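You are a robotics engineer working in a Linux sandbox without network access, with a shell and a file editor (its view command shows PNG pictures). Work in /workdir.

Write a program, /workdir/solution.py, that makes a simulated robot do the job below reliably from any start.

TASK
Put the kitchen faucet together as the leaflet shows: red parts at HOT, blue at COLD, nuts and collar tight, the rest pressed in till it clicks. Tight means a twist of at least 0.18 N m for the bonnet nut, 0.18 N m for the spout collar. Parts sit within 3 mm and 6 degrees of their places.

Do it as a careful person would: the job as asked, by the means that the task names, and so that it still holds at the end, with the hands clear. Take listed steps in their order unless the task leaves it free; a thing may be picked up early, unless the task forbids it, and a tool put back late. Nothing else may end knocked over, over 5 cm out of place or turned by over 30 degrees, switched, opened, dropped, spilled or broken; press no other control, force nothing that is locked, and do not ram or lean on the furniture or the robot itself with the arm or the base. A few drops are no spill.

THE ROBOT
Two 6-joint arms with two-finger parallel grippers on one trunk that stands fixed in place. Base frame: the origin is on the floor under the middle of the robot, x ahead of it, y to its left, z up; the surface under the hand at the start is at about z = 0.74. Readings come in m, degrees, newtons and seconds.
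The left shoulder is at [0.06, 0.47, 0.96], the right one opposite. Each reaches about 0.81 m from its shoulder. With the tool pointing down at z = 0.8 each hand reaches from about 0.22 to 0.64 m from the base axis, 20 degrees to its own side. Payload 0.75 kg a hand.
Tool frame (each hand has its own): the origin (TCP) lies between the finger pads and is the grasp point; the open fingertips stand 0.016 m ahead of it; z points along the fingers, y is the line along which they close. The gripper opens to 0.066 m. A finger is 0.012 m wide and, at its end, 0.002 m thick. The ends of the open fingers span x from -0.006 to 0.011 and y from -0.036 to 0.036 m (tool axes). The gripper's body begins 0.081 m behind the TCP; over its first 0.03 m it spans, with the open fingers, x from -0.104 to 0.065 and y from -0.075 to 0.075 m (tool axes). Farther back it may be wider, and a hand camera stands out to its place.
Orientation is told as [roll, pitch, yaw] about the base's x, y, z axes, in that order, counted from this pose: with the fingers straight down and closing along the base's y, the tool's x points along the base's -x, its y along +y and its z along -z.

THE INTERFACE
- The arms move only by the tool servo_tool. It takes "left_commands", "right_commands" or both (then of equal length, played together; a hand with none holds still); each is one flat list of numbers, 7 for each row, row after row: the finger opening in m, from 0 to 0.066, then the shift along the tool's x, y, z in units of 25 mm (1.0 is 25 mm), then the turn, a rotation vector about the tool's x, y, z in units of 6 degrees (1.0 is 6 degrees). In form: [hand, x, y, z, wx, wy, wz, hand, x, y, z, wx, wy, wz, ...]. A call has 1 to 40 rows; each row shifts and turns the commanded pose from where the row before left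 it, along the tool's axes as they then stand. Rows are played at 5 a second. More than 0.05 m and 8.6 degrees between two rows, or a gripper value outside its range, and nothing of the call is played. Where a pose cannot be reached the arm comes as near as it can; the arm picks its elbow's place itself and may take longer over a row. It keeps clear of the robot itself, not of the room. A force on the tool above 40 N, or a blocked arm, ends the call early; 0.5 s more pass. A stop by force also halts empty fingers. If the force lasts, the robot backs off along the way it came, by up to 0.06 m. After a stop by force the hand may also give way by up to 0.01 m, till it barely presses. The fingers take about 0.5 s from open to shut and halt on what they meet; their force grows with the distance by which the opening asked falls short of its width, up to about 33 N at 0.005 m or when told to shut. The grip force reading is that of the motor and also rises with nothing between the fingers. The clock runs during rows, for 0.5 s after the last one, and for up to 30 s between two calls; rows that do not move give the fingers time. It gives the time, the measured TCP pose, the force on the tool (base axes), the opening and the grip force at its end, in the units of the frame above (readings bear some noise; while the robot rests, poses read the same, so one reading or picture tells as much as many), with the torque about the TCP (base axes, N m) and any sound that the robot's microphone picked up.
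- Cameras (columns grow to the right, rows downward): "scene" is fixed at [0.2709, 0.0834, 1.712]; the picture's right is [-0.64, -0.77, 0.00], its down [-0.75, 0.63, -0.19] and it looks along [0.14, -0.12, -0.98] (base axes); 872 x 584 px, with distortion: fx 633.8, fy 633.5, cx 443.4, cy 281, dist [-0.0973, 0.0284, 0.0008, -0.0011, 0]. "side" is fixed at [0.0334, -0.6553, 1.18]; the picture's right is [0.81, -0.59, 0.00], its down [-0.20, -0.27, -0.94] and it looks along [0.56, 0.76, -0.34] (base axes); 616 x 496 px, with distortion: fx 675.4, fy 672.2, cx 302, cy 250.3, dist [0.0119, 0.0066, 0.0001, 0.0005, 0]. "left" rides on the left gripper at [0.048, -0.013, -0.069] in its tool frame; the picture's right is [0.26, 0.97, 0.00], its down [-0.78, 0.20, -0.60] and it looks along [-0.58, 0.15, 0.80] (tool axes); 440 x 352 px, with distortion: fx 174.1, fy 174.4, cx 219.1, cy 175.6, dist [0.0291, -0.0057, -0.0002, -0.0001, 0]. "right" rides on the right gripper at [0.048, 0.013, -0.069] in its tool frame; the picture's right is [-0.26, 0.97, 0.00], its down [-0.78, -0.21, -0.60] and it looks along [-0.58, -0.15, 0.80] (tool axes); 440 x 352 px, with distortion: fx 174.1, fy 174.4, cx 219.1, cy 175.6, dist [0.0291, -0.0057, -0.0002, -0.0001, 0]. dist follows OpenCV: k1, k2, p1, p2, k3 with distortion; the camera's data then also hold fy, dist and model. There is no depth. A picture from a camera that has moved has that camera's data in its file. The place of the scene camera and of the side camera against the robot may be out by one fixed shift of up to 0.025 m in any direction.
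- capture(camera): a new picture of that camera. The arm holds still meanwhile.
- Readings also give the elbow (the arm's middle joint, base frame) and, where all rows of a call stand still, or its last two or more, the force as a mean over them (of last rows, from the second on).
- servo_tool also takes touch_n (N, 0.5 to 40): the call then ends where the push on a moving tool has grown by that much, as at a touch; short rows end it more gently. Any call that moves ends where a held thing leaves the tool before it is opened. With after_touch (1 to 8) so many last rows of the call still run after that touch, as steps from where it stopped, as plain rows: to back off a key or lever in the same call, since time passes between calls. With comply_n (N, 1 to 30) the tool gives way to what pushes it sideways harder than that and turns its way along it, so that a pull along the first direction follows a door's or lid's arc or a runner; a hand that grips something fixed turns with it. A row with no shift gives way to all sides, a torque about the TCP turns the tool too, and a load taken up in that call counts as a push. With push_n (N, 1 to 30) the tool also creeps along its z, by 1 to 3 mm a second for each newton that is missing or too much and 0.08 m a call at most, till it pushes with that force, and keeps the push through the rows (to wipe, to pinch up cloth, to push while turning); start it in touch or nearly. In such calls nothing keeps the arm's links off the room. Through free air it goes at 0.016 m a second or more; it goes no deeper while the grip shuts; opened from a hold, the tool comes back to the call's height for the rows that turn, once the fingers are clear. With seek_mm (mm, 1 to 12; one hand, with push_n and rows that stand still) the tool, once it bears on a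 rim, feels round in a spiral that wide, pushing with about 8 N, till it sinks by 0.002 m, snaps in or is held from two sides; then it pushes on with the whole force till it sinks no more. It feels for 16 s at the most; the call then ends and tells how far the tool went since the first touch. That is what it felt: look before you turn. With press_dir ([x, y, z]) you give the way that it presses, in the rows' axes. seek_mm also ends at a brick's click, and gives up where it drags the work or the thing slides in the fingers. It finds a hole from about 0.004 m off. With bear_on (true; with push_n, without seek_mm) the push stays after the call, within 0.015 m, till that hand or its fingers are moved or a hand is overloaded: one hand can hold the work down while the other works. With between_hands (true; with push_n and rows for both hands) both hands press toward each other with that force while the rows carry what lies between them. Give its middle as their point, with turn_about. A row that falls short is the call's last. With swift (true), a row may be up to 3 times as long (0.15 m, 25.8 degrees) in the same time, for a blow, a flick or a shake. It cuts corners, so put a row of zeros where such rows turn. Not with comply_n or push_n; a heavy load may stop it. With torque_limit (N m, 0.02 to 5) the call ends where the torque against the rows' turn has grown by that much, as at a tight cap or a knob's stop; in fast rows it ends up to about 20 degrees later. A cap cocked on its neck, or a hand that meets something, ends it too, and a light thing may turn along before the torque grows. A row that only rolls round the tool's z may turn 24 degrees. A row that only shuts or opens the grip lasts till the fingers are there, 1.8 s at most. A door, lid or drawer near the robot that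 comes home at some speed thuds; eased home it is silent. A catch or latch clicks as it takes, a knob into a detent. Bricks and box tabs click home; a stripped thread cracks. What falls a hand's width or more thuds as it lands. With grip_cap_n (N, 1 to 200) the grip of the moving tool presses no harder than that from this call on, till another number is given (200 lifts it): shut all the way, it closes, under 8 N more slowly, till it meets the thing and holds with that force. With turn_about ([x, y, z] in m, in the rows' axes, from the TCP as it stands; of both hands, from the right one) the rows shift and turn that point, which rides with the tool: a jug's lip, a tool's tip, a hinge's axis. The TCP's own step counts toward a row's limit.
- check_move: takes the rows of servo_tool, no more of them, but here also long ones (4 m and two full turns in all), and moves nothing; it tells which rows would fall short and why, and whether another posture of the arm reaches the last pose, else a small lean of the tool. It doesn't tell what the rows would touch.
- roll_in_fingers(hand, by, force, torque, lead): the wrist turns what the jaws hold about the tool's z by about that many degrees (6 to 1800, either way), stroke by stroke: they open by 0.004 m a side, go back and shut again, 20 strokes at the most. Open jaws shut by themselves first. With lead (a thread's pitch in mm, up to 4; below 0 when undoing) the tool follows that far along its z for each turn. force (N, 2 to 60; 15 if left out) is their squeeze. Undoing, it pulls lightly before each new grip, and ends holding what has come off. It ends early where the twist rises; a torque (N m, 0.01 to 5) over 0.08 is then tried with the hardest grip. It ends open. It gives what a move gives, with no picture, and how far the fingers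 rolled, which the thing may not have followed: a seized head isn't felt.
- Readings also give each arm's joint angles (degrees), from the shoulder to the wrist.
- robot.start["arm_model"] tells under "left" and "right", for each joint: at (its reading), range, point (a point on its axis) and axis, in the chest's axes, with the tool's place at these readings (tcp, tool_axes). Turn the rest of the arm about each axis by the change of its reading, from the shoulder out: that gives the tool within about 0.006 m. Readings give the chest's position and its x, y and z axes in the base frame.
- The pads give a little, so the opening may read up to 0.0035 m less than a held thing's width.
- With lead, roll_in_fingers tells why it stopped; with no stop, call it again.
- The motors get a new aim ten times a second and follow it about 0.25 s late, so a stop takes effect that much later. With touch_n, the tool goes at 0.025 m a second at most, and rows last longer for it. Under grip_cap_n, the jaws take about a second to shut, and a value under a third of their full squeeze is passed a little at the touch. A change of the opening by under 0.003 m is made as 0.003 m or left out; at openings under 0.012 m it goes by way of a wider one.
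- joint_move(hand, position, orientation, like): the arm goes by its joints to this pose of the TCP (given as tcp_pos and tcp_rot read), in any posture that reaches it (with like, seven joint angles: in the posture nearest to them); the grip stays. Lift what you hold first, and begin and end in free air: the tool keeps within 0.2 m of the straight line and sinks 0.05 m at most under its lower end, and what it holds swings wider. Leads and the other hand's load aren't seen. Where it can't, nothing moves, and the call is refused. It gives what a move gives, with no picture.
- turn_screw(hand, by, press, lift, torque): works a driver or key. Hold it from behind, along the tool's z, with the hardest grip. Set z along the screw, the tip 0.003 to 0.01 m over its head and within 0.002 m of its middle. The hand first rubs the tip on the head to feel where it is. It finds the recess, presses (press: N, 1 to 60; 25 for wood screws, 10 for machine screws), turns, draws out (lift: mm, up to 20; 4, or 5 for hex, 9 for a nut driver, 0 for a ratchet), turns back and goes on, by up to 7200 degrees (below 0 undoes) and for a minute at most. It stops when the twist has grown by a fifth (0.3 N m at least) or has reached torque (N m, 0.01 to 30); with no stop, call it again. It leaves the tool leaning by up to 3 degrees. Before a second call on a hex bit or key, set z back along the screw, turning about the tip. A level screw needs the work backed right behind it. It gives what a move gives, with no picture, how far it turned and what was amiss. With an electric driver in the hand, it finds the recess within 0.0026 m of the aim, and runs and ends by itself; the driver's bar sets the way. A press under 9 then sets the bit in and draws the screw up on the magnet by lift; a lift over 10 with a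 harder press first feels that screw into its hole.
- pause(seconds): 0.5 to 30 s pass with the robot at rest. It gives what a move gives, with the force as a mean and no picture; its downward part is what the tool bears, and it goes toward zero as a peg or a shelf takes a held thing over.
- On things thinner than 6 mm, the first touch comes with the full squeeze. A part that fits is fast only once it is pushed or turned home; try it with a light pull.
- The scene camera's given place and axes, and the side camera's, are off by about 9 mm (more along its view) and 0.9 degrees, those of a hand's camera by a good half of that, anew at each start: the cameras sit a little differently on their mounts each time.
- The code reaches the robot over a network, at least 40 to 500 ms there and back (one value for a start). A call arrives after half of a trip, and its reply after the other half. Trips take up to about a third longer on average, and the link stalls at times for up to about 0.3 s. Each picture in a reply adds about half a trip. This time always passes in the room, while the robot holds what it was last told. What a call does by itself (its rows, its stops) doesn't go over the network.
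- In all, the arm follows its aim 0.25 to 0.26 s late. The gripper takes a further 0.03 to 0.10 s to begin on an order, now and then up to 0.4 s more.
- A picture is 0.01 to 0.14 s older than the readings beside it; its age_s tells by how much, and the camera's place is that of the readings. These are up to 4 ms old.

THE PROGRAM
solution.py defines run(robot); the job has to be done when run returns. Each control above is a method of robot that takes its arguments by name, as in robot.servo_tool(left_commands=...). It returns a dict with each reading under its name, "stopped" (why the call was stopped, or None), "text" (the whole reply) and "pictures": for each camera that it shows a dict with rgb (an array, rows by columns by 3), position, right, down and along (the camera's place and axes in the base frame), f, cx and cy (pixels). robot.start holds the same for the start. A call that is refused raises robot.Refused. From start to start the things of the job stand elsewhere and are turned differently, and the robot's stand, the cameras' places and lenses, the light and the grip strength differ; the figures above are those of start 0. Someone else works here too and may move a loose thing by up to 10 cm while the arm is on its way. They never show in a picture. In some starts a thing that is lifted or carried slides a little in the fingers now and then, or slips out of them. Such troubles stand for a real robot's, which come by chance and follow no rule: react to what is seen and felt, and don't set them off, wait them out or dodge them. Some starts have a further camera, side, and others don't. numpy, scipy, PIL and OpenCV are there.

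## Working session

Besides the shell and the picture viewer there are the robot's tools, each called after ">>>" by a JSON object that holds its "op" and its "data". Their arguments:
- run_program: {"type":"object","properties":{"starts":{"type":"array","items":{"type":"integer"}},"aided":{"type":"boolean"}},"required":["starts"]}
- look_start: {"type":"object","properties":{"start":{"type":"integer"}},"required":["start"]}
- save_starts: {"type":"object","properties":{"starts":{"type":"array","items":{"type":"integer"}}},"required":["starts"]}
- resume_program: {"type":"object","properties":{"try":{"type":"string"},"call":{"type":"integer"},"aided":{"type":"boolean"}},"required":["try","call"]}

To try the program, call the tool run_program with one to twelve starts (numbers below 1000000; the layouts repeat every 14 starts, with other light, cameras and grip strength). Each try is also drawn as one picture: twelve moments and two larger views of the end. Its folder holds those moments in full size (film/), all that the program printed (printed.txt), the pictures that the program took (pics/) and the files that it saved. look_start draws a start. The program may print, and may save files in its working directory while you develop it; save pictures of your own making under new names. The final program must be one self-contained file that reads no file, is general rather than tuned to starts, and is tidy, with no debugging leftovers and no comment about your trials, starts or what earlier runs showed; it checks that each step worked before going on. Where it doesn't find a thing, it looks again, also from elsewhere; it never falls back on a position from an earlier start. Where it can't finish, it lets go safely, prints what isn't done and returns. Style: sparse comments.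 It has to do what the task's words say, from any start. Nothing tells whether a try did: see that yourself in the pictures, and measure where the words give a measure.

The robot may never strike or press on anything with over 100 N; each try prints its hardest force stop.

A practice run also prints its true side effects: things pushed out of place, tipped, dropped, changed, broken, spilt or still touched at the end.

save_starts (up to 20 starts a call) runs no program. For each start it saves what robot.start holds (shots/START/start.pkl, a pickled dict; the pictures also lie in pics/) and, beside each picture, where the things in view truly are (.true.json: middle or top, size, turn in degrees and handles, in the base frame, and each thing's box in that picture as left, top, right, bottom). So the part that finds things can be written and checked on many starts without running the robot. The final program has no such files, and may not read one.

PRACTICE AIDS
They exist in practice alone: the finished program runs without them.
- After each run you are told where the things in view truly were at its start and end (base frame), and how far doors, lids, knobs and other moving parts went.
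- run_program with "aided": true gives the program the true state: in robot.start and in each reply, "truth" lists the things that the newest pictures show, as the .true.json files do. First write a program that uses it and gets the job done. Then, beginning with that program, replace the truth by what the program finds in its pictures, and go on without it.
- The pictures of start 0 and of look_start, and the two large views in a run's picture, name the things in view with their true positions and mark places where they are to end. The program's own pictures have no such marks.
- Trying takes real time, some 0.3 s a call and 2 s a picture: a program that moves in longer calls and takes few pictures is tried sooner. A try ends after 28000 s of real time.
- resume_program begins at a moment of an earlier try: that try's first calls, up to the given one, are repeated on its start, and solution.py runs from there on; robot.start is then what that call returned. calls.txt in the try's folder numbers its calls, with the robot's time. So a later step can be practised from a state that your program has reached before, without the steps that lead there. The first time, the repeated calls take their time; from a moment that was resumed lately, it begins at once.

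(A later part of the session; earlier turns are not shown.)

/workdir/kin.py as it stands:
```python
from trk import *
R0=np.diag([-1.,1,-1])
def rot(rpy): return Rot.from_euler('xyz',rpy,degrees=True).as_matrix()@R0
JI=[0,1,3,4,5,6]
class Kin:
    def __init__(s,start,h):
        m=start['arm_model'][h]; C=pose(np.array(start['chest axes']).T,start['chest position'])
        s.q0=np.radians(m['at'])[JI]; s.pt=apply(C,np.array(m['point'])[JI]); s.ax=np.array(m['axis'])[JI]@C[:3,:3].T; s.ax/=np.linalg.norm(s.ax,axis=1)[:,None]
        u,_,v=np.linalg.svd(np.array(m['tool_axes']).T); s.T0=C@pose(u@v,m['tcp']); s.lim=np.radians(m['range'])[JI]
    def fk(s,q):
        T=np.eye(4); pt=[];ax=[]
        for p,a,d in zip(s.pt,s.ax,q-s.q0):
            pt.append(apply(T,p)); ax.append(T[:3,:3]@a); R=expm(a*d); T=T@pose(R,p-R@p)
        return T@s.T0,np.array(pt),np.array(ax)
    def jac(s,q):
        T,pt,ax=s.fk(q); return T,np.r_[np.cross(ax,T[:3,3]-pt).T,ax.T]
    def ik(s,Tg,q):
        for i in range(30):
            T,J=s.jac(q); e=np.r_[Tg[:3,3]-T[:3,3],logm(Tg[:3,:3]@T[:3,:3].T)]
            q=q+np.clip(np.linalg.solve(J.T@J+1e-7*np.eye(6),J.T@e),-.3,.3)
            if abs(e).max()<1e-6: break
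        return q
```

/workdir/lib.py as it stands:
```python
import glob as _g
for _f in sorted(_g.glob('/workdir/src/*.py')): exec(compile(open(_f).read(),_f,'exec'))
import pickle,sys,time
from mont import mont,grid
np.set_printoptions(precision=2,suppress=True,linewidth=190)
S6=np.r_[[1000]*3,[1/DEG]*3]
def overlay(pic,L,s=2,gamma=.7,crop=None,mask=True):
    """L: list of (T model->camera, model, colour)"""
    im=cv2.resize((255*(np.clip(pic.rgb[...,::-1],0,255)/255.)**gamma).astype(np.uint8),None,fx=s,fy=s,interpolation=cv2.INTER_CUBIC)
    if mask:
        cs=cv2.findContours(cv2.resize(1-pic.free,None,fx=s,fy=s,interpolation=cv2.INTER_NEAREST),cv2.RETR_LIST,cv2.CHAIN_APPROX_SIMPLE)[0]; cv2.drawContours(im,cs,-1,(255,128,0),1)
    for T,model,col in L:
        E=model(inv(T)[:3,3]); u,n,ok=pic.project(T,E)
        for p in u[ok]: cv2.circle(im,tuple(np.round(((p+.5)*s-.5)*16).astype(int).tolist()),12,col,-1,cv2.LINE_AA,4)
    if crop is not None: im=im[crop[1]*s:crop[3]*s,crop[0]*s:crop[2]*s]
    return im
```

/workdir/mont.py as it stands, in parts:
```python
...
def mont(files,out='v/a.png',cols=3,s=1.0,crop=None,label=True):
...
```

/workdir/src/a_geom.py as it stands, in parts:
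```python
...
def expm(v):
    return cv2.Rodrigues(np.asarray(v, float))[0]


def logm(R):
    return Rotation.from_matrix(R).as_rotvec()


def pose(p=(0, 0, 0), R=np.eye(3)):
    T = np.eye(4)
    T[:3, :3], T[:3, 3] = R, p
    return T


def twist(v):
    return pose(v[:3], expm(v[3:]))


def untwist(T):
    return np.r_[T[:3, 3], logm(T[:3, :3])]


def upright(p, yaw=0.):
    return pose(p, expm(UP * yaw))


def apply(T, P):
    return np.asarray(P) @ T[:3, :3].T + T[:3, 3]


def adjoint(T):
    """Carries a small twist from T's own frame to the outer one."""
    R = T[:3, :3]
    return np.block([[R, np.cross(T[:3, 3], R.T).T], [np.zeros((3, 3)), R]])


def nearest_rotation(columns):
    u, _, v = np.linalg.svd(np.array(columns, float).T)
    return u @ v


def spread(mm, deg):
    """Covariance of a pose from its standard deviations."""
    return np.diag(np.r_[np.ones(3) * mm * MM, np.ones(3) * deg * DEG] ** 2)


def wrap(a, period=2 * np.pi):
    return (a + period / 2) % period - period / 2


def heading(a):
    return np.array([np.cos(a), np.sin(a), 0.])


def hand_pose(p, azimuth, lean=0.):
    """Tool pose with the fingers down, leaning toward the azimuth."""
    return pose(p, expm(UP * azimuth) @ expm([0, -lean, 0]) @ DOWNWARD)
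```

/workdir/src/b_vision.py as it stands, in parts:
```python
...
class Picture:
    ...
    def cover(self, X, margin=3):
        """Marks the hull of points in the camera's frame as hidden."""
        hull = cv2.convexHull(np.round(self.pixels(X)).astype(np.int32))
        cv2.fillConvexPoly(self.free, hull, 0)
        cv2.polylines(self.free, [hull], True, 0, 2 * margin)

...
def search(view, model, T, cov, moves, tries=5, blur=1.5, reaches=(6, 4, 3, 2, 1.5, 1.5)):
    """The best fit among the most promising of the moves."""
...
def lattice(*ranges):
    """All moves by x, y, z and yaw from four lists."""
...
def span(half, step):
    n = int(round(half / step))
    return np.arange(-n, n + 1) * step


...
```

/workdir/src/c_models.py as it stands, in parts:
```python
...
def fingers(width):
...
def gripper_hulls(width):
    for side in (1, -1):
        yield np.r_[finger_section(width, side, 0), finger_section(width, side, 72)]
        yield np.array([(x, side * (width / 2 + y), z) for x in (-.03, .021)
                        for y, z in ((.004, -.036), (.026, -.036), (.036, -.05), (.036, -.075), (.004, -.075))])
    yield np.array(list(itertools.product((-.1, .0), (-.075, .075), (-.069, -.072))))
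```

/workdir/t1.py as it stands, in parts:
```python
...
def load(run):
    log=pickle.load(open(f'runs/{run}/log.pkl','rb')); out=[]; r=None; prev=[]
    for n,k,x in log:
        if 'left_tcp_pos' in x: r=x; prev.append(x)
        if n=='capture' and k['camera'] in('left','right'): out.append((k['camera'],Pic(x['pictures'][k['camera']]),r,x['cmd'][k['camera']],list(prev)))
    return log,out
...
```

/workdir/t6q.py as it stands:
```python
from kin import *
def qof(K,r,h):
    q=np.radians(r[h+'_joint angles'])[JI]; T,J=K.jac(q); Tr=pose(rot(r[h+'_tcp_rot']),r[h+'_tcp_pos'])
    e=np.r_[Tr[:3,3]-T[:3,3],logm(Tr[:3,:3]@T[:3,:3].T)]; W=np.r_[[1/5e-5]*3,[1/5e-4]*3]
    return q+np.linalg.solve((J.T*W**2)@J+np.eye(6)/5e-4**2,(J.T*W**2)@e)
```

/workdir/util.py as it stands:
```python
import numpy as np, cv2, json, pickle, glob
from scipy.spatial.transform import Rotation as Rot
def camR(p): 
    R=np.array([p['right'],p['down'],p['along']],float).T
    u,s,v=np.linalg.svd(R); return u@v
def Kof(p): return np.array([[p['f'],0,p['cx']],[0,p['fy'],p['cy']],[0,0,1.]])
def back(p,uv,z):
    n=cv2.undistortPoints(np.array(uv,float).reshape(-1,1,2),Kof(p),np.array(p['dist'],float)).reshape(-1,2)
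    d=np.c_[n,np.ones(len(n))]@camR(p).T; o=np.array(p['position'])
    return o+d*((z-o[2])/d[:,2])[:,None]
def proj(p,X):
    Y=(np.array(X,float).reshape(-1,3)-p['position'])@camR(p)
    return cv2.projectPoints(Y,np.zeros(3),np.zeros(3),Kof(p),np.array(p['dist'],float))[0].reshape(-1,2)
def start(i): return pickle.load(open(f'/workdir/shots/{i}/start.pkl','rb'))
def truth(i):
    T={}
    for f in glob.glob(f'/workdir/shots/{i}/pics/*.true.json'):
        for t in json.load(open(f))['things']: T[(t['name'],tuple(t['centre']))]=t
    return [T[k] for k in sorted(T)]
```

View /workdir/v/a.png

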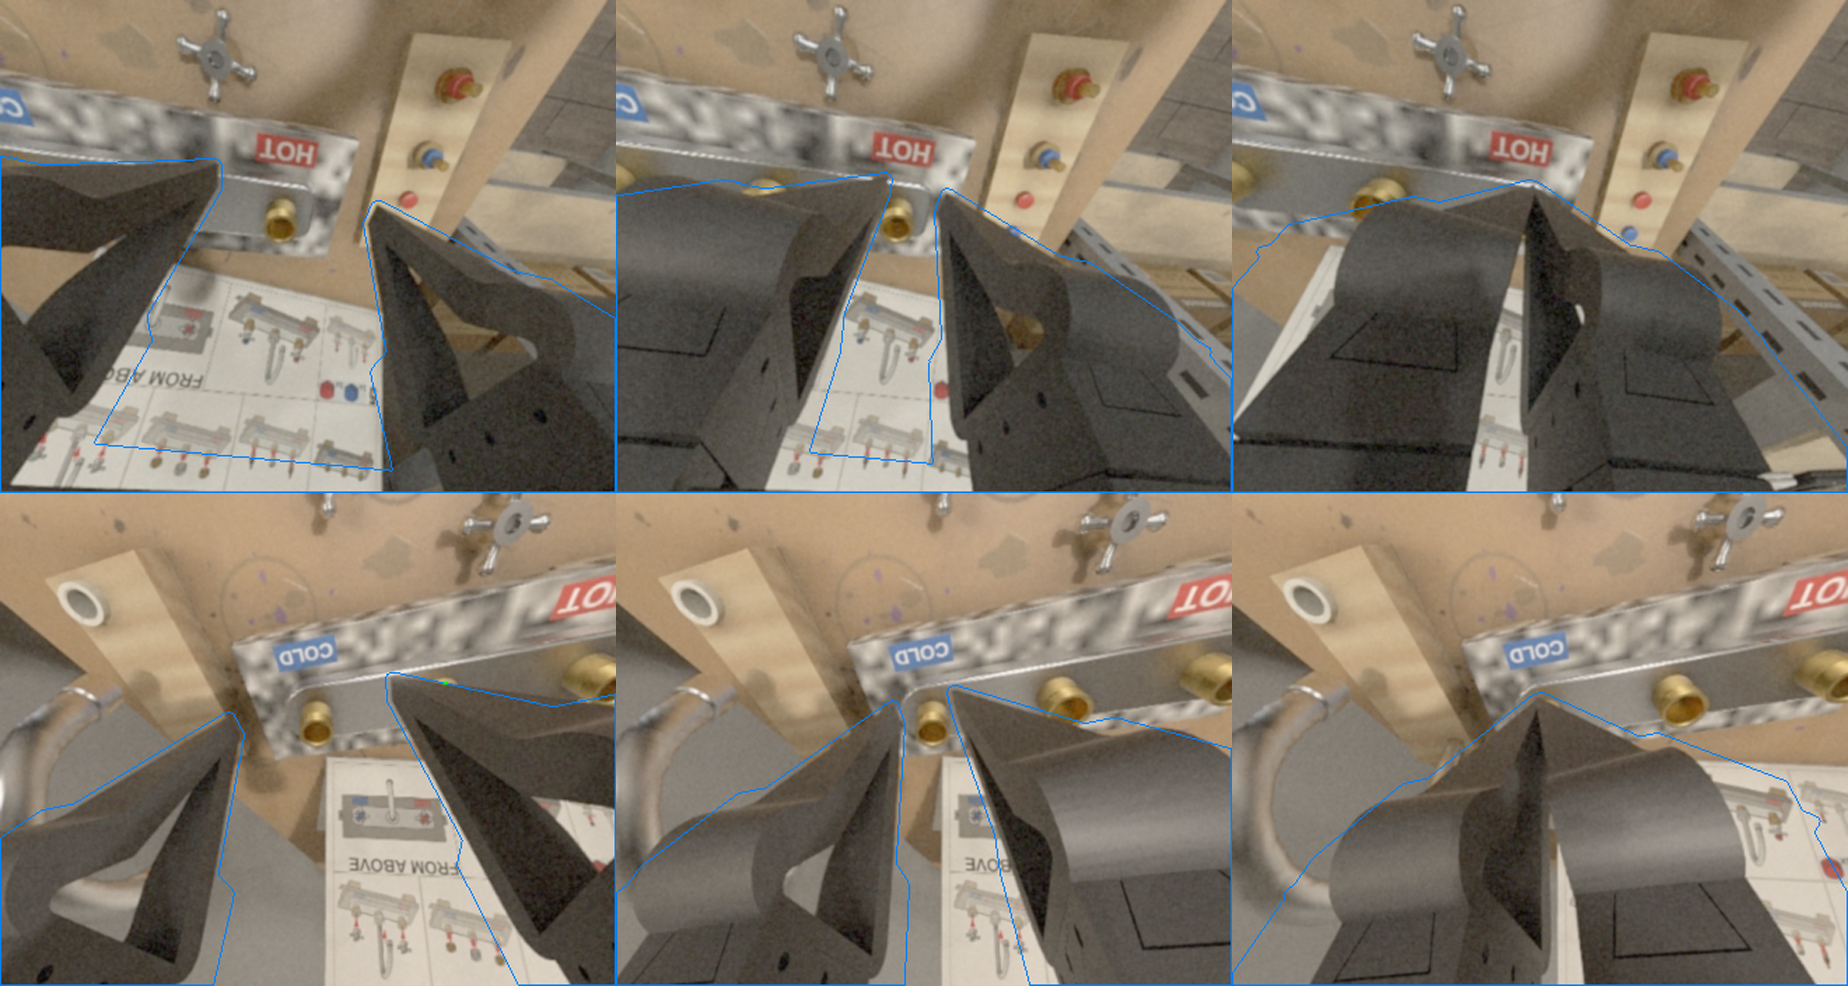

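```bash
cd /workdir; sed -i 's/((.004, -.036), (.026, -.036), (.036, -.05), (.036, -.075), (.004, -.075))/((.008, -.036), (.026, -.036), (.036, -.05), (.036, -.075), (.01, -.075))/' src/c_models.py; cat > t13.py <<'E'
from t6q import *
import pickle
np.set_printoptions(precision=2,suppress=True,linewidth=220)
log=pickle.load(open('runs/004_start0/log.pkl','rb')); h='left'; K=Kin(log[0][2],h)
R=[r for n,k,r in log if 'tag' in r]
for j in (0,1,5):
    S=[r for r in R if r['tag']==('sweep',j)]
    print(j,np.degrees([qof(K,r,h)[4]-r['qc'][4] for r in S]))
print(np.diff([r['time'] for r in R[:8]]),[k for n,k,r in log if 'tag' in r][0])
X=[]
for run in('003_start0','003_start1','003_start3'):
  log=pickle.load(open(f'runs/{run}/log.pkl','rb'))
  for h in('left','right'):
    K=Kin(log[0][2],h); qs=[]; Y=[]
    for n,k,x in log:
        if 'left_tcp_pos' in x: r=x; qs.append(qof(K,r,h))
        if n=='capture' and k['camera']==h:
            q=qs[-1]; qc=K.ik(pose(x['cmd'][h][1],x['cmd'][h][0]),q); T,pt,ax=K.fk(q); d=q-qs[-2]
            rad=np.cross(ax[1],[0,0,1]); Y.append(np.r_[np.degrees(q-qc),np.degrees(d),(pt[2]-pt[1])@rad,(pt[4]-pt[2])@rad,(T[:3,3]-pt[4])@rad])
    Y=np.array(Y); out=[]
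    for j in range(6):
        m=abs(Y[:,6+j])>1.5; A=np.c_[np.ones(len(Y)),-np.sign(Y[:,6+j])]
        if j in(1,2): A=np.c_[A,Y[:,12:15].sum(1)-.5 if j==1 else Y[:,13:15].sum(1)-.3]
        c=np.linalg.lstsq(A[m],Y[m,j],rcond=None)[0]; out.append(np.r_[c,(Y[m,j]-A[m]@c).std()])
    print(run,h,*out)
E
python3 t13.py
```

```text
0 [-0.07 -0.11 -0.1  -0.03 -0.05 -0.02 -0.02 -0.08 -0.08 -0.08 -0.1  -0.12 -0.17 -0.17 -0.19 -0.19 -0.2  -0.21 -0.22 -0.22 -0.45 -0.42 -0.35  0.27  0.25  0.25  0.28  0.4 ]
1 [ 0.26 -0.3  -0.11  0.27  0.12 -0.4  -0.02  0.41  0.5   0.12  0.41  0.52  0.23  0.2   0.33  0.28  0.51  0.16  0.25  0.31  0.18 -0.07 -0.06  0.08 -0.12  0.37 -0.12  0.09]
5 [ 0.08  0.08  0.5   0.5   0.45  0.35  0.07  0.38  0.35  0.24  0.28  0.52  0.27  0.24  0.48  0.19  0.19  0.23  0.23  0.47  0.48 -0.04 -0.03  0.2   0.2   0.4   0.4   0.4 ]
[1.2 1.2 1.2 1.2 1.2 1.2 1.2] {'left_commands': [0.066, 7.062876027354607e-05, -0.0401402554834662, -1.8924911268777082e-05, 0.004313650751741879, -1.4770265499603012e-12, 0.016098763771479185, 0.066, 0.0, 0.0, 0.0, 0.0, 0.0, 0.0, 0.066, 0.0, 0.0, 0.0, 0.0, 0.0, 0.0]}
003_start0 left [0.14 0.15 0.2 ] [1.1  0.74 0.91 0.17] [0.6  0.36 4.13 0.32] [-0.11  0.3   0.21] [-0.03  0.08  0.28] [0.08 0.32 0.19]
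003_start0 right [0.08 0.17 0.17] [1.03 0.64 0.79 0.17] [0.71 0.32 4.12 0.37] [-0.12  0.09  0.11] [-0.03  0.05  0.21] [0.08 0.39 0.17]
003_start1 left [0.12 0.17 0.19] [1.01 0.76 2.37 0.17] [ 0.71  0.48 -0.9   0.27] [-0.08  0.23  0.14] [0.   0.13 0.31] [0.03 0.28 0.15]
003_start1 right [0.15 0.12 0.19] [0.97 0.56 1.28 0.37] [ 0.66  0.33 -1.16  0.29] [-0.11  0.17  0.15] [-0.04  0.19  0.24] [0.15 0.21 0.25]
003_start3 left [0.15 0.24 0.23] [1.1  0.7  1.62 0.2 ] [0.48 0.26 2.92 0.37] [-0.    0.2   0.17] [-0.    0.21  0.16] [0.06 0.34 0.25]
003_start3 right [0.15 0.21 0.17] [1.01 0.61 0.75 0.24] [0.71 0.31 3.07 0.41] [-0.1   0.28  0.16] [-0.08  0.11  0.26] [0.16 0.41 0.19]
```

```bash
cd /workdir; head -8 runs/005_start1/calls.txt; ls runs/005_start1 runs/005_start1/film | head -40; python3 - <<'E'
import pickle
log=pickle.load(open('runs/005_start1/log.pkl','rb'))
print([ (n) for n,k,x in log[:8]])
ks=set()
for n,k,x in log: ks|=set(x.keys())
print(sorted(ks))
print({k:v for k,v in log[3][2]['pictures']['scene'].items() if k!='rgb'})
print(log[1][2]['text'][-400:])
E
```

```text
1 1.8 s joint_move
2 3.7 s joint_move
3 4.0 s capture
4 7.4 s servo_tool
5 7.7 s capture
6 10.1 s servo_tool
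7 10.3 s capture
8 12.6 s servo_tool
runs/005_start1:
calls.txt
film
film.png
log.pkl
pics
printed.txt
solution.py

runs/005_start1/film:
00_0s.png
01_16s.png
02_34s.png
03_55s.png
04_73s.png
05_91s.png
06_104s.png
07_127s.png
08_154s.png
09_184s.png
10_217s.png
11_243s.png
['start', 'joint_move', 'joint_move', 'capture', 'servo_tool', 'capture', 'servo_tool', 'capture']
['arm_model', 'chest axes', 'chest position', 'cmd', 'left hand out of reach, approached as far as the arm can', "left joints allow a turn about the tool's z of", 'left_elbow', 'left_force', 'left_gripper_force', 'left_joint angles', 'left_mean force', 'left_tcp_pos', 'left_tcp_rot', 'left_width', 'left_wrist_torque', 'pictures', 'right hand out of reach, approached as far as the arm can', "right joints allow a turn about the tool's z of", 'right_elbow', 'right_force', 'right_gripper_force', 'right_joint angles', 'right_mean force', 'right_tcp_pos', 'right_tcp_rot', 'right_width', 'right_wrist_torque', 'stopped', 'tag', 'taken', 'text', 'time', 'truth']
{'position': array([0.4965, 0.0326, 1.7207]), 'right': array([-0.3055,  0.9522,  0.    ]), 'down': array([ 0.9387,  0.3012, -0.1676]), 'along': array([-0.1596, -0.0512, -0.9859]), 'f': 550.0, 'cx': 443.4, 'cy': 281.0, 'fy': 549.8, 'dist': array([-0.0973,  0.0284,  0.0008, -0.0011,  0.    ]), 'model': 'radial', 'age_s': 0.026}
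5, 1.2458]
right_tcp_pos: [0.2494, -0.2992, 0.9955]
right_tcp_rot: [-0.8, 0.8, 0.2]
right_force: [3.4, 5.0, 0.6]
right_wrist_torque: [-0.13, 0.05, -0.09]
right_width: 0.0659
right_gripper_force: 0.2
right_joint angles: [42.1, -17.4, 0.0, 120.7, 0.0, 77.9, 41.8]
right_elbow: [0.0349, -0.4919, 1.264]
chest position: [-0.0, 0.0001, 0.96]
chest axes: [[1.0, 0.0, 0.0], [0.0, 1.0, 0.0], [0.0, 0.0, 1.0]]
```

```bash
cd /workdir; cat > src/d_arm.py <<'E'


# ---------------------------------------------------------------- one arm

class Trouble(Exception):
    pass


JOINTS = [0, 1, 3, 4, 5, 6]
OPEN = .066
SAG = np.array([.14, 1.03, .65, -.08, -.03, .09]) * DEG
FRICTION = np.array([.2, .68, .34, .15, .08, .28]) * DEG
STIFFNESS = np.array([45, 125, 80, 10, 30, 10.])
CALIBRATION_PRIOR = 1 / np.r_[.03, .03, .003, [2.5 * DEG] * 6, [6 * MM] * 3, [.5 * DEG] * 3] ** 2
VIEW_NOISE = spread(.35, .12)


class Arm:
    """Moves one arm in the faucet's frame, calibrated by what its camera sees."""

    def __init__(self, robot, side):
        self.robot, self.side, self.sign = robot, side, 1 if side == "left" else -1
        start, model = robot.start, robot.start["arm_model"][side]
        chest = pose(start["chest position"], nearest_rotation(start["chest axes"]))
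        self.zero = np.radians(model["at"])[JOINTS]
        self.limits = np.radians(model["range"])[JOINTS] + np.array([4, -4]) * DEG
        self.points = apply(chest, np.array(model["point"])[JOINTS])
        axes = np.array(model["axis"])[JOINTS] @ chest[:3, :3].T
        self.axes = axes / norm(axes, axis=1)[:, None]
        self.rest = chest @ pose(model["tcp"], nearest_rotation(model["tool_axes"]))
        self.base, self.errors, self.sightings = np.eye(4), np.zeros(15), []
        self.cov, self.fix = np.diag(1 / CALIBRATION_PRIOR), np.eye(4)
        self.read(start)
        self.mount = inv(self.chain(self.q)[0]) @ Picture(start["pictures"][side]).T
        self.finger_fit = None
        self.opening, self.sag, self.drift, self.rub = OPEN, SAG.copy(), np.zeros(6), np.zeros(6)
        self.aim = self.q - SAG

    # Kinematics

    def chain(self, q):
        """Tool pose and Jacobian in the base frame, as the motors reckon them."""
        T, points, axes = np.eye(4), [], []
        for point, axis, turn in zip(self.points, self.axes, q - self.zero):
            points.append(apply(T, point))
            axes.append(T[:3, :3] @ axis)
            R = expm(axis * turn)
            T = T @ pose(point - R @ point, R)
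        T, axes = T @ self.rest, np.array(axes)
        return T, np.r_[np.cross(axes, T[:3, 3] - np.array(points)).T, axes.T]

    def forward(self, q):
        """True tool pose and Jacobian in the faucet's frame."""
        T, J = self.chain(q + self.errors[3:9])
        B = self.fix @ pose(self.errors[:3]) @ self.base
        return B @ T, np.kron(np.eye(2), B[:3, :3]) @ J

    @property
    def tool(self):
        return self.forward(self.q)[0]

    @property
    def eye(self):
        return self.mount @ twist(self.errors[9:])

    def azimuth(self, p):
        d = p - apply(pose(self.errors[:3]) @ self.base, self.points[1])
        return np.arctan2(d[1], d[0])

    def inverse(self, goal, seed=None):
        """Joint angles for a tool pose, or None if it's out of easy reach."""
        q = seed
        if seed is None:
            q = np.array([0, 25, 75, 0, 70, 0]) * DEG
            q[0] = self.azimuth(self.forward(q)[0][:3, 3]) - self.azimuth(goal[:3, 3])
            turn = self.forward(q)[0][:3, :3].T @ goal[:3, 1]
            q[5] = np.arctan2(turn[0], turn[1])
        for _ in range(25):
            T, J = self.forward(q)
            e = np.r_[goal[:3, 3] - T[:3, 3], logm(goal[:3, :3] @ T[:3, :3].T)]
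            if abs(e).max() < 2e-5:
                q = wrap(q)
                inside = ((q > self.limits[:, 0]) & (q < self.limits[:, 1])).all()
                return q if inside and q[2] > 24 * DEG and q[4] > 12 * DEG and abs(q[3]) < 80 * DEG else None
            step = solve(J.T @ J + 1e-6 * np.eye(6), J.T @ e)
            q = q + step / max(1, abs(step).max() / .4)
        return None

    # Motion

    def read(self, reply):
        get = lambda name: np.array(reply[f"{self.side}_{name}"], float)
        q = np.radians(get("joint angles"))[JOINTS]
        T, J = self.chain(q)
        R = Rotation.from_euler("xyz", get("tcp_rot"), degrees=True).as_matrix() @ DOWNWARD
        e, w = np.r_[get("tcp_pos") - T[:3, 3], logm(R @ T[:3, :3].T)], np.repeat([100., 1.], 3)
        self.q = q + solve(J.T * w @ J + np.eye(6), J.T * w @ e)
        self.width, self.squeeze = float(get("width")), float(get("gripper_force"))
        self.force = self.base[:3, :3] @ get("mean force" if f"{self.side}_mean force" in reply else "force")
        self.torque = self.base[:3, :3] @ get("wrist_torque")
        self.reply = reply

    def play(self, aims, opening=None, rest=1, **options):
        """Sends joint aims as rows of the tool's steps. Tells whether all of them ran."""
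        self.opening = self.opening if opening is None else float(np.clip(opening, 0, OPEN))
        rows, before = [], self.chain(self.aim)[0]
        for aim in [*aims, *[aims[-1] if len(aims) else self.aim] * rest]:
            after = self.chain(aim)[0]
            step = untwist(inv(before) @ after)
            n = int(max(norm(step[:3]) / .049, norm(step[3:]) / (8.4 * DEG))) + 1
            for i in range(n):
                shift = expm(-step[3:] * i / n) @ step[:3] / n
                rows.append(([self.opening, *(shift / .025), *(step[3:] / n / (6 * DEG))], aim))
            before = after
        for i in range(0, len(rows), 40):
            numbers = [round(float(x), 6) for row, _ in rows[i:i + 40] for x in row]
            reply = self.robot.servo_tool(**{self.side + "_commands": numbers}, **options)
            self.read(reply)
            self.aim = rows[i:i + 40][-1][1]
            if reply["stopped"] or any("out of reach" in key for key in reply):
                self.forget()
                return False
        return True

    def forget(self):
        """Takes the command to lie where the arm would rest by itself."""
        self.drift, self.rub = np.zeros(6), np.zeros(6)
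        self.aim = self.q - self.sag

    def jump(self, q):
        """Goes to joint angles through free air, which also pins down the command."""
        self.sag, self.drift, self.rub = SAG.copy(), np.zeros(6), np.zeros(6)
        self.aim = q - SAG
        T = self.chain(self.aim)[0]
        angles = Rotation.from_matrix(T[:3, :3] @ DOWNWARD).as_euler("xyz", degrees=True)
        self.read(self.robot.joint_move(hand=self.side, position=T[:3, 3].tolist(), orientation=angles.tolist(),
                                        like=np.insert(np.degrees(self.aim), 2, 0).tolist()))

    def follow(self, path, free=True, **options):
        """Runs through joint angles, leading each joint by its sag and friction."""
        aims, last = [], self.q
        for q in path:
            self.rub = np.clip(self.rub + (q - last) / (.04 * DEG), -1, 1)
            if free:
                self.drift = self.drift * np.exp(-abs(q - last) / (3 * DEG))
            aims.append(q - self.sag - self.drift + FRICTION * self.rub)
            last = q
        done = self.play(aims, **options)
        if done and free:
            self.drift = self.q - self.aim + FRICTION * self.rub - self.sag
            self.sag, self.drift = self.sag + .2 * self.drift, .8 * self.drift
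        return done

    def route(self, goal, pace=.035):
        """Joint angles along a straight line to a tool pose, eased at both ends."""
        end, here = self.inverse(goal), self.tool
        if end is None:
            raise Trouble(f"the {self.side} hand can't reach {goal[:3, 3].round(3)}")
        n = int(1.5 * max(norm(goal[:3, 3] - here[:3, 3]) / pace, abs(end - self.q).max() / (8 * DEG))) + 1
        path = []
        for s in np.arange(1, n + 1) / n:
            s = s * s * (3 - 2 * s)
            guess = self.q + s * (end - self.q)
            q = self.inverse(pose(here[:3, 3] + s * (goal[:3, 3] - here[:3, 3]), self.forward(guess)[0][:3, :3]), guess)
            path.append(guess if q is None else q)
        return path

    def move(self, goal, pace=.035, **options):
        return self.follow(self.route(goal, pace), **options)

    def miss(self, goal, tip=(0, 0, 0)):
        """How far a point of the tool, and the tool's turn, fall short of a pose."""
        T = self.tool
        return np.r_[apply(goal, tip) - apply(T, tip), logm(goal[:3, :3] @ T[:3, :3].T)]

    def settle(self, goal, tip=(0, 0, 0), within=.7 * MM, tries=6):
        """Creeps up on a pose, mostly with the big joints, which take finer steps."""
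        weight = 1 / np.array([.2 * MM, .2 * MM, .6 * MM, .5 * DEG, .5 * DEG, DEG]) ** 2
        for _ in range(tries):
            e = self.miss(goal, tip)
            if norm(e[:2]) < within and abs(e[2]) < 2 * within and norm(e[3:]) < DEG:
                return True
            T, J = self.forward(self.q)
            J = adjoint(pose(-T[:3, :3] @ tip)) @ J
            cost = 1 / (np.array([1, 1, 1, .5, .5, .7]) * DEG) ** 2
            for _ in range(2):
                step = solve(J.T * weight @ J + np.diag(cost), J.T * weight @ e)
                idle = abs(step) < np.array([.04, .07, .05, .3, .3, .4]) * DEG
                cost[idle] = 1e12
            self.follow([self.q + step * ~idle], rest=1)
        return False

    def grip(self, opening, **options):
        self.play([], opening, rest=3, **options)

    # Sight

    def look(self):
        pic = Picture(self.robot.capture(camera=self.side)["pictures"][self.side])
        pic.T = self.tool @ self.eye
        for hull in gripper_hulls(self.width):
            pic.cover(apply(inv(self.eye), hull))
        return pic

    def find_fingers(self):
        """Places the camera against the open fingers."""
        pic = self.look()
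        pic.free[:] = 1
        moves = lattice(span(.014, .002), span(.014, .002), span(.018, .002), [0])
        fit = search((pic, self.mount), fingers(self.width), np.eye(4), spread(4, .5), moves, 4)
        if fit.quality < .7:
            return False
        eye = inv(fit.T) @ self.mount
        self.finger_fit = eye, inv(inv(adjoint(eye).T @ fit.info @ adjoint(eye) + np.eye(6)) + spread(.2, .15))
        self.calibrate()
        return True

    def camera_jacobian(self, q):
        T, J = self.forward(q)
        back = adjoint(inv(self.eye)) @ np.kron(np.eye(2), T[:3, :3].T)
        return T @ self.eye, np.c_[back[:, :3], back @ J, np.eye(6)]

    def calibrate(self):
        """Solves for the base's shift, the joints' offsets and the camera's mounting."""
        self.fix = np.eye(4)
        for _ in range(3):
            terms = []
            for q, seen, weight in self.sightings:
                camera, J = self.camera_jacobian(q)
                terms.append((untwist(inv(seen) @ camera), J, weight))
            if self.finger_fit:
                terms.append((untwist(inv(self.finger_fit[0]) @ self.eye), np.eye(15)[9:], self.finger_fit[1]))
            step = np.zeros(15)
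            for robust in (0, .1, .1, .1):
                A, b = np.diag(CALIBRATION_PRIOR), CALIBRATION_PRIOR * self.errors
                for e, J, W in terms:
                    left = e + J @ step
                    JW = J.T @ W / (1 + robust * left @ W @ left)
                    A, b = A + JW @ J, b + JW @ e
                step = -solve(A, b)
            self.errors, self.cov = self.errors + step, inv(A)
            if abs(step).max() < 5e-4:
                break

    def register(self, pic, model=faucet_body):
        """Refines the calibration, and the picture's pose, by the faucet in it."""
        J = adjoint(pic.T) @ self.camera_jacobian(self.q)[1]
        cov = J @ self.cov @ J.T + 4 * adjoint(pic.T) @ VIEW_NOISE @ adjoint(pic.T).T
        near = adjoint(pose(-SLAB * UP))[:3]
        doubt = np.sqrt(np.diag(near @ cov @ near.T).max())
        if doubt > 3 * MM:
            wide = span(min(3 * doubt, .052), .004)
            moves = lattice(wide, wide, [0], span(8 * DEG, 2 * DEG))
            fit = search((pic, pic.T), model, np.eye(4), 2 * cov, moves, reaches=(9, 6, 4, 3, 2, 1.5, 1.5))
        else:
            fit = Fit([(pic, pic.T)], model, np.eye(4), 2 * cov)
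        if fit.quality < .5 or fit.support < 40:
            return False
        seen = inv(fit.T) @ pic.T
        weight = inv(inv(adjoint(seen).T @ fit.info @ adjoint(seen) + np.eye(6)) + VIEW_NOISE)
        self.sightings.append((self.q, seen, weight))
        self.calibrate()
        camera = self.tool @ self.eye
        pic.T = camera @ twist(VIEW_NOISE @ weight @ untwist(inv(camera) @ seen))
        self.fix = pic.T @ inv(camera)
        return True
E
cat > dev.py <<'E'
from lib import *
import os,traceback
class Proxy:
    def __init__(s,robot): s._r=robot; s.start=robot.start; s.Refused=robot.Refused; s.n=0; s.log=[]; s.truth=robot.start.get('truth'); s.time=0
    def __getattr__(s,name):
        def f(**k):
            s.n+=1
            r=getattr(s._r,name)(**k)
            if r.get('truth'): s.truth=r['truth']
            s.time=r.get('time',s.time)
            s.log.append((s.n,name,k,{a:b for a,b in r.items() if a not in('text','pictures')}))
            return r
        return f
LOG=[None]
def say(*a):
    if LOG[0] is None: LOG[0]=open('out.txt','w')
    print(*a,file=LOG[0],flush=True)
def extras(r): return {k:v for k,v in r.items() if not k.startswith(('left_','right_','chest','text','truth','pictures','time')) and 'joints allow' not in k and v is not None}
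def show(a,tag='',goal=None):
    T=a.tool; say(a.robot.n,f't{a.robot.time:.0f}',tag,a.side[0],'p',(T[:3,3]*1000).round(1) if goal is None else (a.miss(goal)*S6).round(1),'F',a.force.round(1),'M',a.torque.round(2),'w',round(a.width*1000,1),a.squeeze,'lag',np.degrees(a.q-a.aim).round(1),extras(a.reply) or '')
def checkpoint(name,arms,**extra):
    rb=arms[0].robot
    pickle.dump((rb.n,[{k:v for k,v in a.__dict__.items() if k!='robot'} for a in arms],extra),open(f'ck_{name}.pkl','wb')); say('CHECKPOINT',name,rb.n)
def restore(path,rb):
    n,ds,extra=pickle.load(open(path,'rb')); rb.n=n; arms=[]
    for d in ds: a=Arm.__new__(Arm); a.__dict__.update(d); a.robot=rb; arms.append(a)
    return arms,extra
SHOTS=[]
def keep(pic,a,tag,**k): SHOTS.append(dict(tag=tag,side=a.side if a else None,pic=slim(pic),tool=a.tool if a else None,eye=a.eye if a else None,w=a.width if a else None,truth=a.robot.truth if a else None,**k))
def slim(pic): d=dict(pic.__dict__); d['rgb']=d['rgb'].astype(np.float16); d['free']=d['free'].copy(); return d
def fat(d): p=Picture.__new__(Picture); p.__dict__.update(d); p.rgb=p.rgb.astype(np.float32); return p
def shots(run):
    S=pickle.load(open(f'/workdir/runs/{run}/shots.pkl','rb'))
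    for s in S: s['pic']=fat(s['pic'])
    return S
def harness(f):
    def run(robot):
        rb=Proxy(robot); LOG[0]=None; SHOTS.clear()
        try: f(rb)
        except Exception: say(traceback.format_exc()); print(traceback.format_exc()[-600:])
        finally: pickle.dump(SHOTS,open('shots.pkl','wb')); pickle.dump(rb.log,open('log.pkl','wb'))
    return run
E
cat > t14.py <<'E'
from dev import *
import util
for i in range(14):
    st=util.start(i); pic=Picture(st['pictures']['scene']); t=time.time()
    c=pose(SLAB*UP)
    f=search((pic,pic.T),faucet_body,pose([.5,0,0]),adjoint(c)@spread(10,[1,1,3])@adjoint(c).T,lattice(span(.12,.005),span(.12,.005),[0],span(15*DEG,3*DEG)),blur=2,reaches=(6,4,3,2,1.5))
    print(i,round(f.quality,2),round(f.support),apply(f.T,SLAB*UP)*1000,np.degrees(logm(f.T[:3,:3])),round(time.time()-t,1))
class R: start=st
a=Arm(R,'left'); print(untwist(a.mount)*S6,np.degrees(a.q))
for p,az,ln in(((.4,.1,.9),0,0),((.4,.1,.9),-170,0),((.4,.1,.9),90,0),((.51,0,.85),-45,30),((.51,0,.85),-85,30),((.3,.26,.76),-40,0)):
    t=time.time(); q=a.inverse(hand_pose(p,az*DEG,ln*DEG)); print(None if q is None else np.degrees(q),time.time()-t)
E
python3 t14.py
```

```text
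0 0.64 352 [510.49 -20.37 807.05] [-0.85  0.03  0.29] 2.1
1 0.87 476 [514.36  21.92 815.9 ] [ 0.54  0.09 -0.35] 1.7
2 0.68 371 [511.22   3.51 786.73] [ 0.51 -0.19  0.66] 1.7
3 0.81 444 [502.23   2.   813.76] [-0.05  0.33  0.04] 1.6
4 0.56 309 [522.9   -2.91 800.62] [ 0.25 -0.14 -0.3 ] 1.6
5 0.77 423 [502.6   14.81 812.24] [ 0.01  0.1  -0.33] 1.6
6 0.83 453 [498.67  -1.16 808.44] [-0.35  0.27  0.5 ] 1.5
7 0.88 480 [499.99 -11.7  826.99] [0.23 0.35 0.51] 1.7
8 0.49 268 [502.6  -19.81 801.17] [-0.76 -0.63 -1.2 ] 1.6
9 0.85 451 [494.99  -0.44 812.45] [-0.24  0.5   0.44] 1.6
10 0.78 428 [512.08 -16.03 796.83] [-0.64 -0.53 -0.15] 1.6
11 0.75 399 [532.94  -7.59 800.49] [-0.33 -0.02  0.36] 1.5
12 0.8 438 [501.68  18.1  809.33] [ 0.16  0.01 -0.66] 1.4
13 0.84 459 [507.9    9.42 804.82] [ 0.97 -0.2  -0.54] 1.4
[ 47.93 -12.76 -67.99 -31.26 -23.99  72.38] [51.73 16.13 77.39  0.02 87.81 51.54]
[47.4  32.98 72.39  0.03 74.66 47.35] 0.001435995101928711
[  47.41   32.93   72.48   -0.04   74.56 -122.62] 0.0009143352508544922
[ 47.39  32.95  72.45   0.03  74.57 137.34] 0.0008432865142822266
[46.46 48.72 58.76 -1.08 42.57  2.02] 0.0012080669403076172
[ 40.01  55.77  45.08  24.22  59.34 -53.86] 0.00119781494140625
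[ 41.17  21.48 127.7   -0.    30.87   1.13] 0.0013804435729980469
```

```bash
cd /workdir; cat > t15.py <<'E'
from dev import *
ims=[]
for run,idx in(('005_start19',('red valve cartridge','cross handle')),):
    log=pickle.load(open(f'runs/{run}/log.pkl','rb'))
    for nm in idx:
        for n,k,x in log:
            if x.get('tag')==nm: ims.append(overlay(Picture(x['pictures'][k['camera']]),[],3,.8,(140,100,300,260)))
mont(ims,cols=4)
E
python3 t15.py
```

```text
(no output)
```

View /workdir/v/a.png

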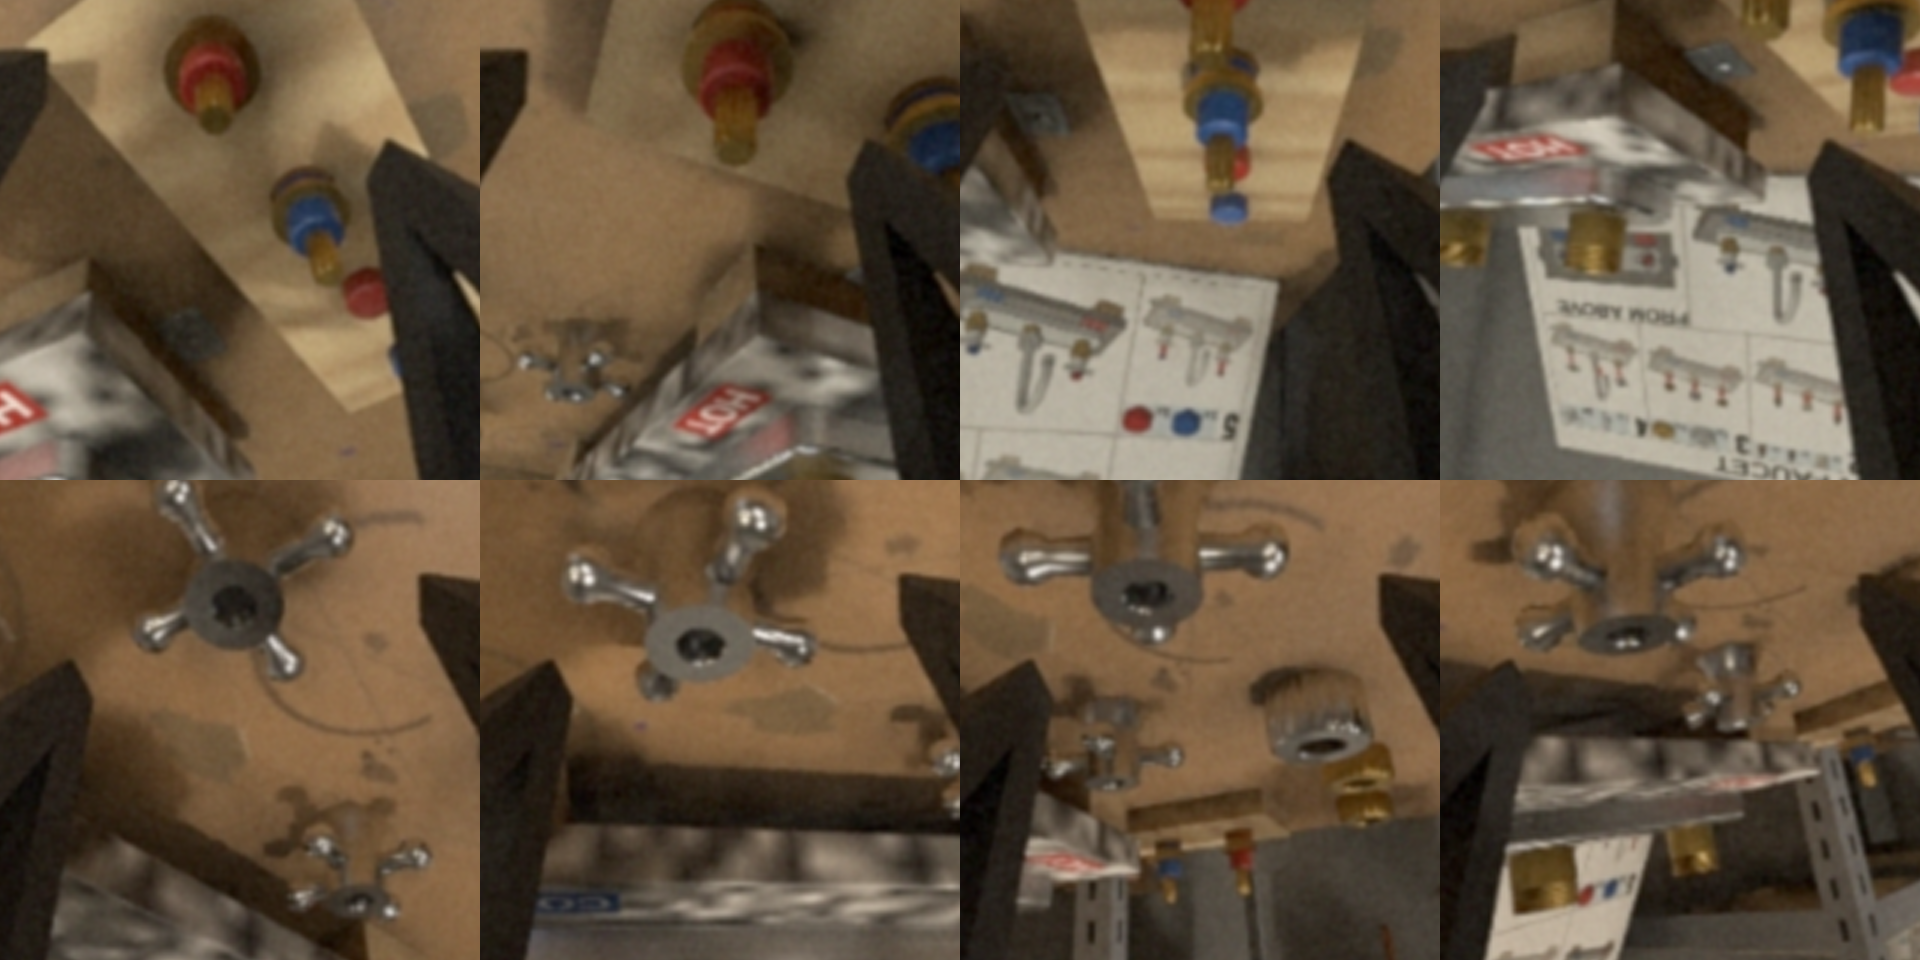

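```bash
cd /workdir; cat > exp.py <<'E'
from dev import *
def park(a):
    p=apply(a.base,[.25,a.sign*.3,1.]); a.jump(a.inverse(hand_pose(p,0)))
def setup(rb):
    arms=[Arm(rb,s) for s in('left','right')]
    for a in arms[::-1]: park(a)
    pic=Picture(rb.capture(camera='scene')['pictures']['scene']); c=adjoint(pose(SLAB*UP))
    f=search((pic,pic.T),faucet_body,pose([.5,0,0]),c@spread(10,[1,1,3])@c.T,lattice(span(.12,.005),span(.12,.005),[0],span(15*DEG,3*DEG)),blur=2)
    B=inv(upright(apply(f.T,SLAB*UP)*[1,1,0],logm(f.T[:3,:3])[2])); keep(pic,None,'scene',F=f.T)
    for a in arms:
        a.base=B; s=a.sign
        for i,(p,az,th) in enumerate([((-.11,.10,.99),-10,0),((-.07,.10,.95),-60,0),((-.07,.10,.95),-130,0),((-.07,.08,.94),30,0),((0,.10,.93),-40,10),((0,.08,.90),-70,20),((0,0,.92),-45,28),((-.09,0,.9),-30,10)]):
            a.move(hand_pose(np.array(p)*[1,s,1],az*s*DEG,th*DEG))
            if i==0: say('fingers',a.find_fingers())
            pic=a.look(); T0=pic.T; ok=a.register(pic); say(a.side,i,ok,(untwist(inv(T0)@pic.T)*S6).round(1)); keep(pic,a,'cal')
        say(a.errors[:3]*1000,np.degrees(a.errors[3:9]),a.errors[9:]*S6)
        a.move(hand_pose([-.15,s*.1,1.0],-20*s*DEG)); park(a)
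    return arms
def true_base(arms):
    l,r=[apply(pose(a.errors[:3])@a.base,a.points[1]) for a in arms]; d=l-r
    return upright((l+r)/2*[1,1,0],np.arctan2(d[1],d[0])-np.pi/2)@pose([-.06,0,0])
def where(arms,name,T=None):
    B=true_base(arms); T=T or arms[0].robot.start['truth']
    return sorted([(apply(B,t['centre']),t) for t in T if t['name']==name],key=lambda c:-c[0][1])
E
cat > solution.py <<'E'
import sys; sys.path.insert(0,'/workdir')
from exp import *
def jm(a,p,z,x):
    z=np.array(z,float)/norm(z); x=np.array(x,float); x=x-z*(x@z); x/=norm(x); R=np.c_[x,np.cross(z,x),z]
    try: a.read(a.robot.joint_move(hand=a.side,position=list(p),orientation=Rotation.from_matrix(R@DOWNWARD).as_euler('xyz',degrees=True).tolist()))
    except a.robot.Refused as e: say('refused',p,z,str(e)[:200])
def main(rb):
    arms=setup(rb); L,R=arms; checkpoint('cal',arms); say(true_base(arms))
    for a,name,k,gz,w in((L,'red valve cartridge',0,.7905,.04),(L,'red index button',0,.775,.04),(L,'bonnet nut',1,.761,.066),(R,'spout collar',0,.766,.066),(R,'cross handle',-1,.772,.045),(R,'spout bushing',0,.8015,.05)):
        c,t=where(arms,name)[k]; top=t['foot_top_z'][1]; az=a.azimuth(c); p=c*[1,1,0]
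        opts=[(0,0,.03),(-60,0,.03),(60,0,.03),(-120,0,.035),(120,0,.035),(0,20,.03),(0,0,.06)]
        if name=='red index button': opts=[(0,10,.05),(-50,10,.05),(50,10,.05),(0,25,.05)]
        if name=='spout bushing': opts=[(-az/DEG,25,.03),(-az/DEG+30,25,.03),(-az/DEG+60,25,.03),(-az/DEG-30,25,.03)]
        g=hand_pose(p+UP*.92-heading(0)*(.06 if name=='spout bushing' else 0),az+opts[0][0]*DEG,opts[0][1]*DEG); a.move(g,opening=OPEN)
        for da,th,dz in opts:
            g=hand_pose(p+UP*(top+dz),az+da*DEG,th*DEG)
            if a.inverse(g) is None: say('skip',name,da); continue
            a.move(g); pic=a.look(); T0=pic.T; ok=a.register(pic); keep(pic,a,name,c=c,ok=ok); say(name,ok,(untwist(inv(T0)@pic.T)*S6).round(1),(a.miss(g)*S6).round(1))
        th=10 if name=='red index button' else 25 if name=='spout bushing' else 0
        if name=='cross handle': az=az+wrap(t['yaw']*DEG+np.pi/4-az,np.pi/2)
        if name=='spout bushing': az=20*DEG
        g=hand_pose(p+UP*gz,az,th*DEG)@pose([-.003,0,0])
        a.move(pose(UP*.035)@g,opening=w); a.move(g,pace=.015); show(a,'at',g); n=rb.n; ok=a.settle(g); show(a,f'settled {ok} {rb.n-n}',g)
        keep(a.look(),a,name+' open',c=c); a.grip(0); show(a,'grip',g); keep(a.look(),a,name+' grip',c=c)
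        a.move(pose(UP*.04)@g,pace=.015); show(a,'lift'); keep(a.look(),a,name+' held',c=c)
        a.move(pose([-.07 if name=='spout bushing' else 0,0,.12])@g); q=a.q; park(a)
        s=a.sign; P=[.31,.06 if s>0 else 0.02,1.42 if s>0 else 1.37]
        for z,x in(([.3,-s,0],[0,0,-1]),([.3,-s,0],[-1,0,0]),([.1,-s*.3,1],[1,-s,0])):
            jm(a,P,z,x); keep(Picture(rb.capture(camera='scene')['pictures']['scene']),a,name+' shown'); show(a,'shown')
        park(a); a.move(hand_pose([-.24,s*(.1 if 'index' in name else .15 if 'valve' in name else .23),.80],az,th*DEG)); a.grip(OPEN); a.move(pose(UP*.15)@a.tool); park(a)
run=harness(main)
E
```

```text
(no output)
```

>>> {"op": "run_program", "data": {"starts": [0], "aided": true}}

```text
start 0: the program ran to its end; ended at 450 s after 264 calls; force stops 0; side effects: faucet handle1 is still touched; picture: runs/006_start0/film.png
truly, at the start (base frame, m): red valve cartridge middle [0.429, 0.197, 0.772], turned -62.0 degrees; blue valve cartridge middle [0.478, 0.223, 0.772], turned -62.0 degrees; spout bushing middle [0.423, -0.247, 0.778], turned -91.0 degrees; bonnet nut middle [0.29, 0.197, 0.749], turned -89.0 degrees; bonnet nut middle [0.347, 0.052, 0.749], turned -88.0 degrees; cross handle middle [0.415, 0.003, 0.756], turned -98.0 degrees; cross handle middle [0.362, -0.123, 0.756], turned -56.0 degrees; red index button middle [0.522, 0.247, 0.76], turned -62.0 degrees; blue index button middle [0.562, 0.268, 0.76], turned -62.0 degrees; spout collar middle [0.289, -0.029, 0.752], turned -75.0 degrees; gooseneck spout middle [0.518, -0.215, 0.852], turned -91.0 degrees; cartridge board middle [0.493, 0.232, 0.749], turned -62.0 degrees; spout board middle [0.499, -0.232, 0.762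], turned -91.0 degrees
truly, at the end (base frame, m): red valve cartridge middle [0.301, 0.142, 0.753], turned -106.0 degrees; blue valve cartridge middle [0.471, 0.222, 0.772], turned -66.0 degrees; spout bushing middle [0.446, -0.244, 0.778], turned -92.0 degrees; bonnet nut middle [0.29, 0.197, 0.749], turned -89.0 degrees; bonnet nut middle [0.264, 0.226, 0.749], turned -76.0 degrees; cross handle middle [0.415, 0.003, 0.756], turned -98.0 degrees; cross handle middle [0.228, -0.279, 0.972], turned -73.0 degrees; red index button middle [0.262, 0.121, 0.75], turned -1.0 degrees; blue index button middle [0.553, 0.268, 0.76], turned -60.0 degrees; spout collar middle [0.274, -0.226, 0.752], turned -84.0 degrees; gooseneck spout middle [0.542, -0.236, 0.851], turned -77.0 degrees; cartridge board middle [0.486, 0.231, 0.749], turned -61.0 degrees; spout board middle [0.522, -0.233, 0.762], turned -94.0 degrees
/workdir/dev.py:39: UserWarning: Gimbal lock detected. Setting third angle to zero since it is not possible to uniquely determine all angles.
  try: f(rb)
```

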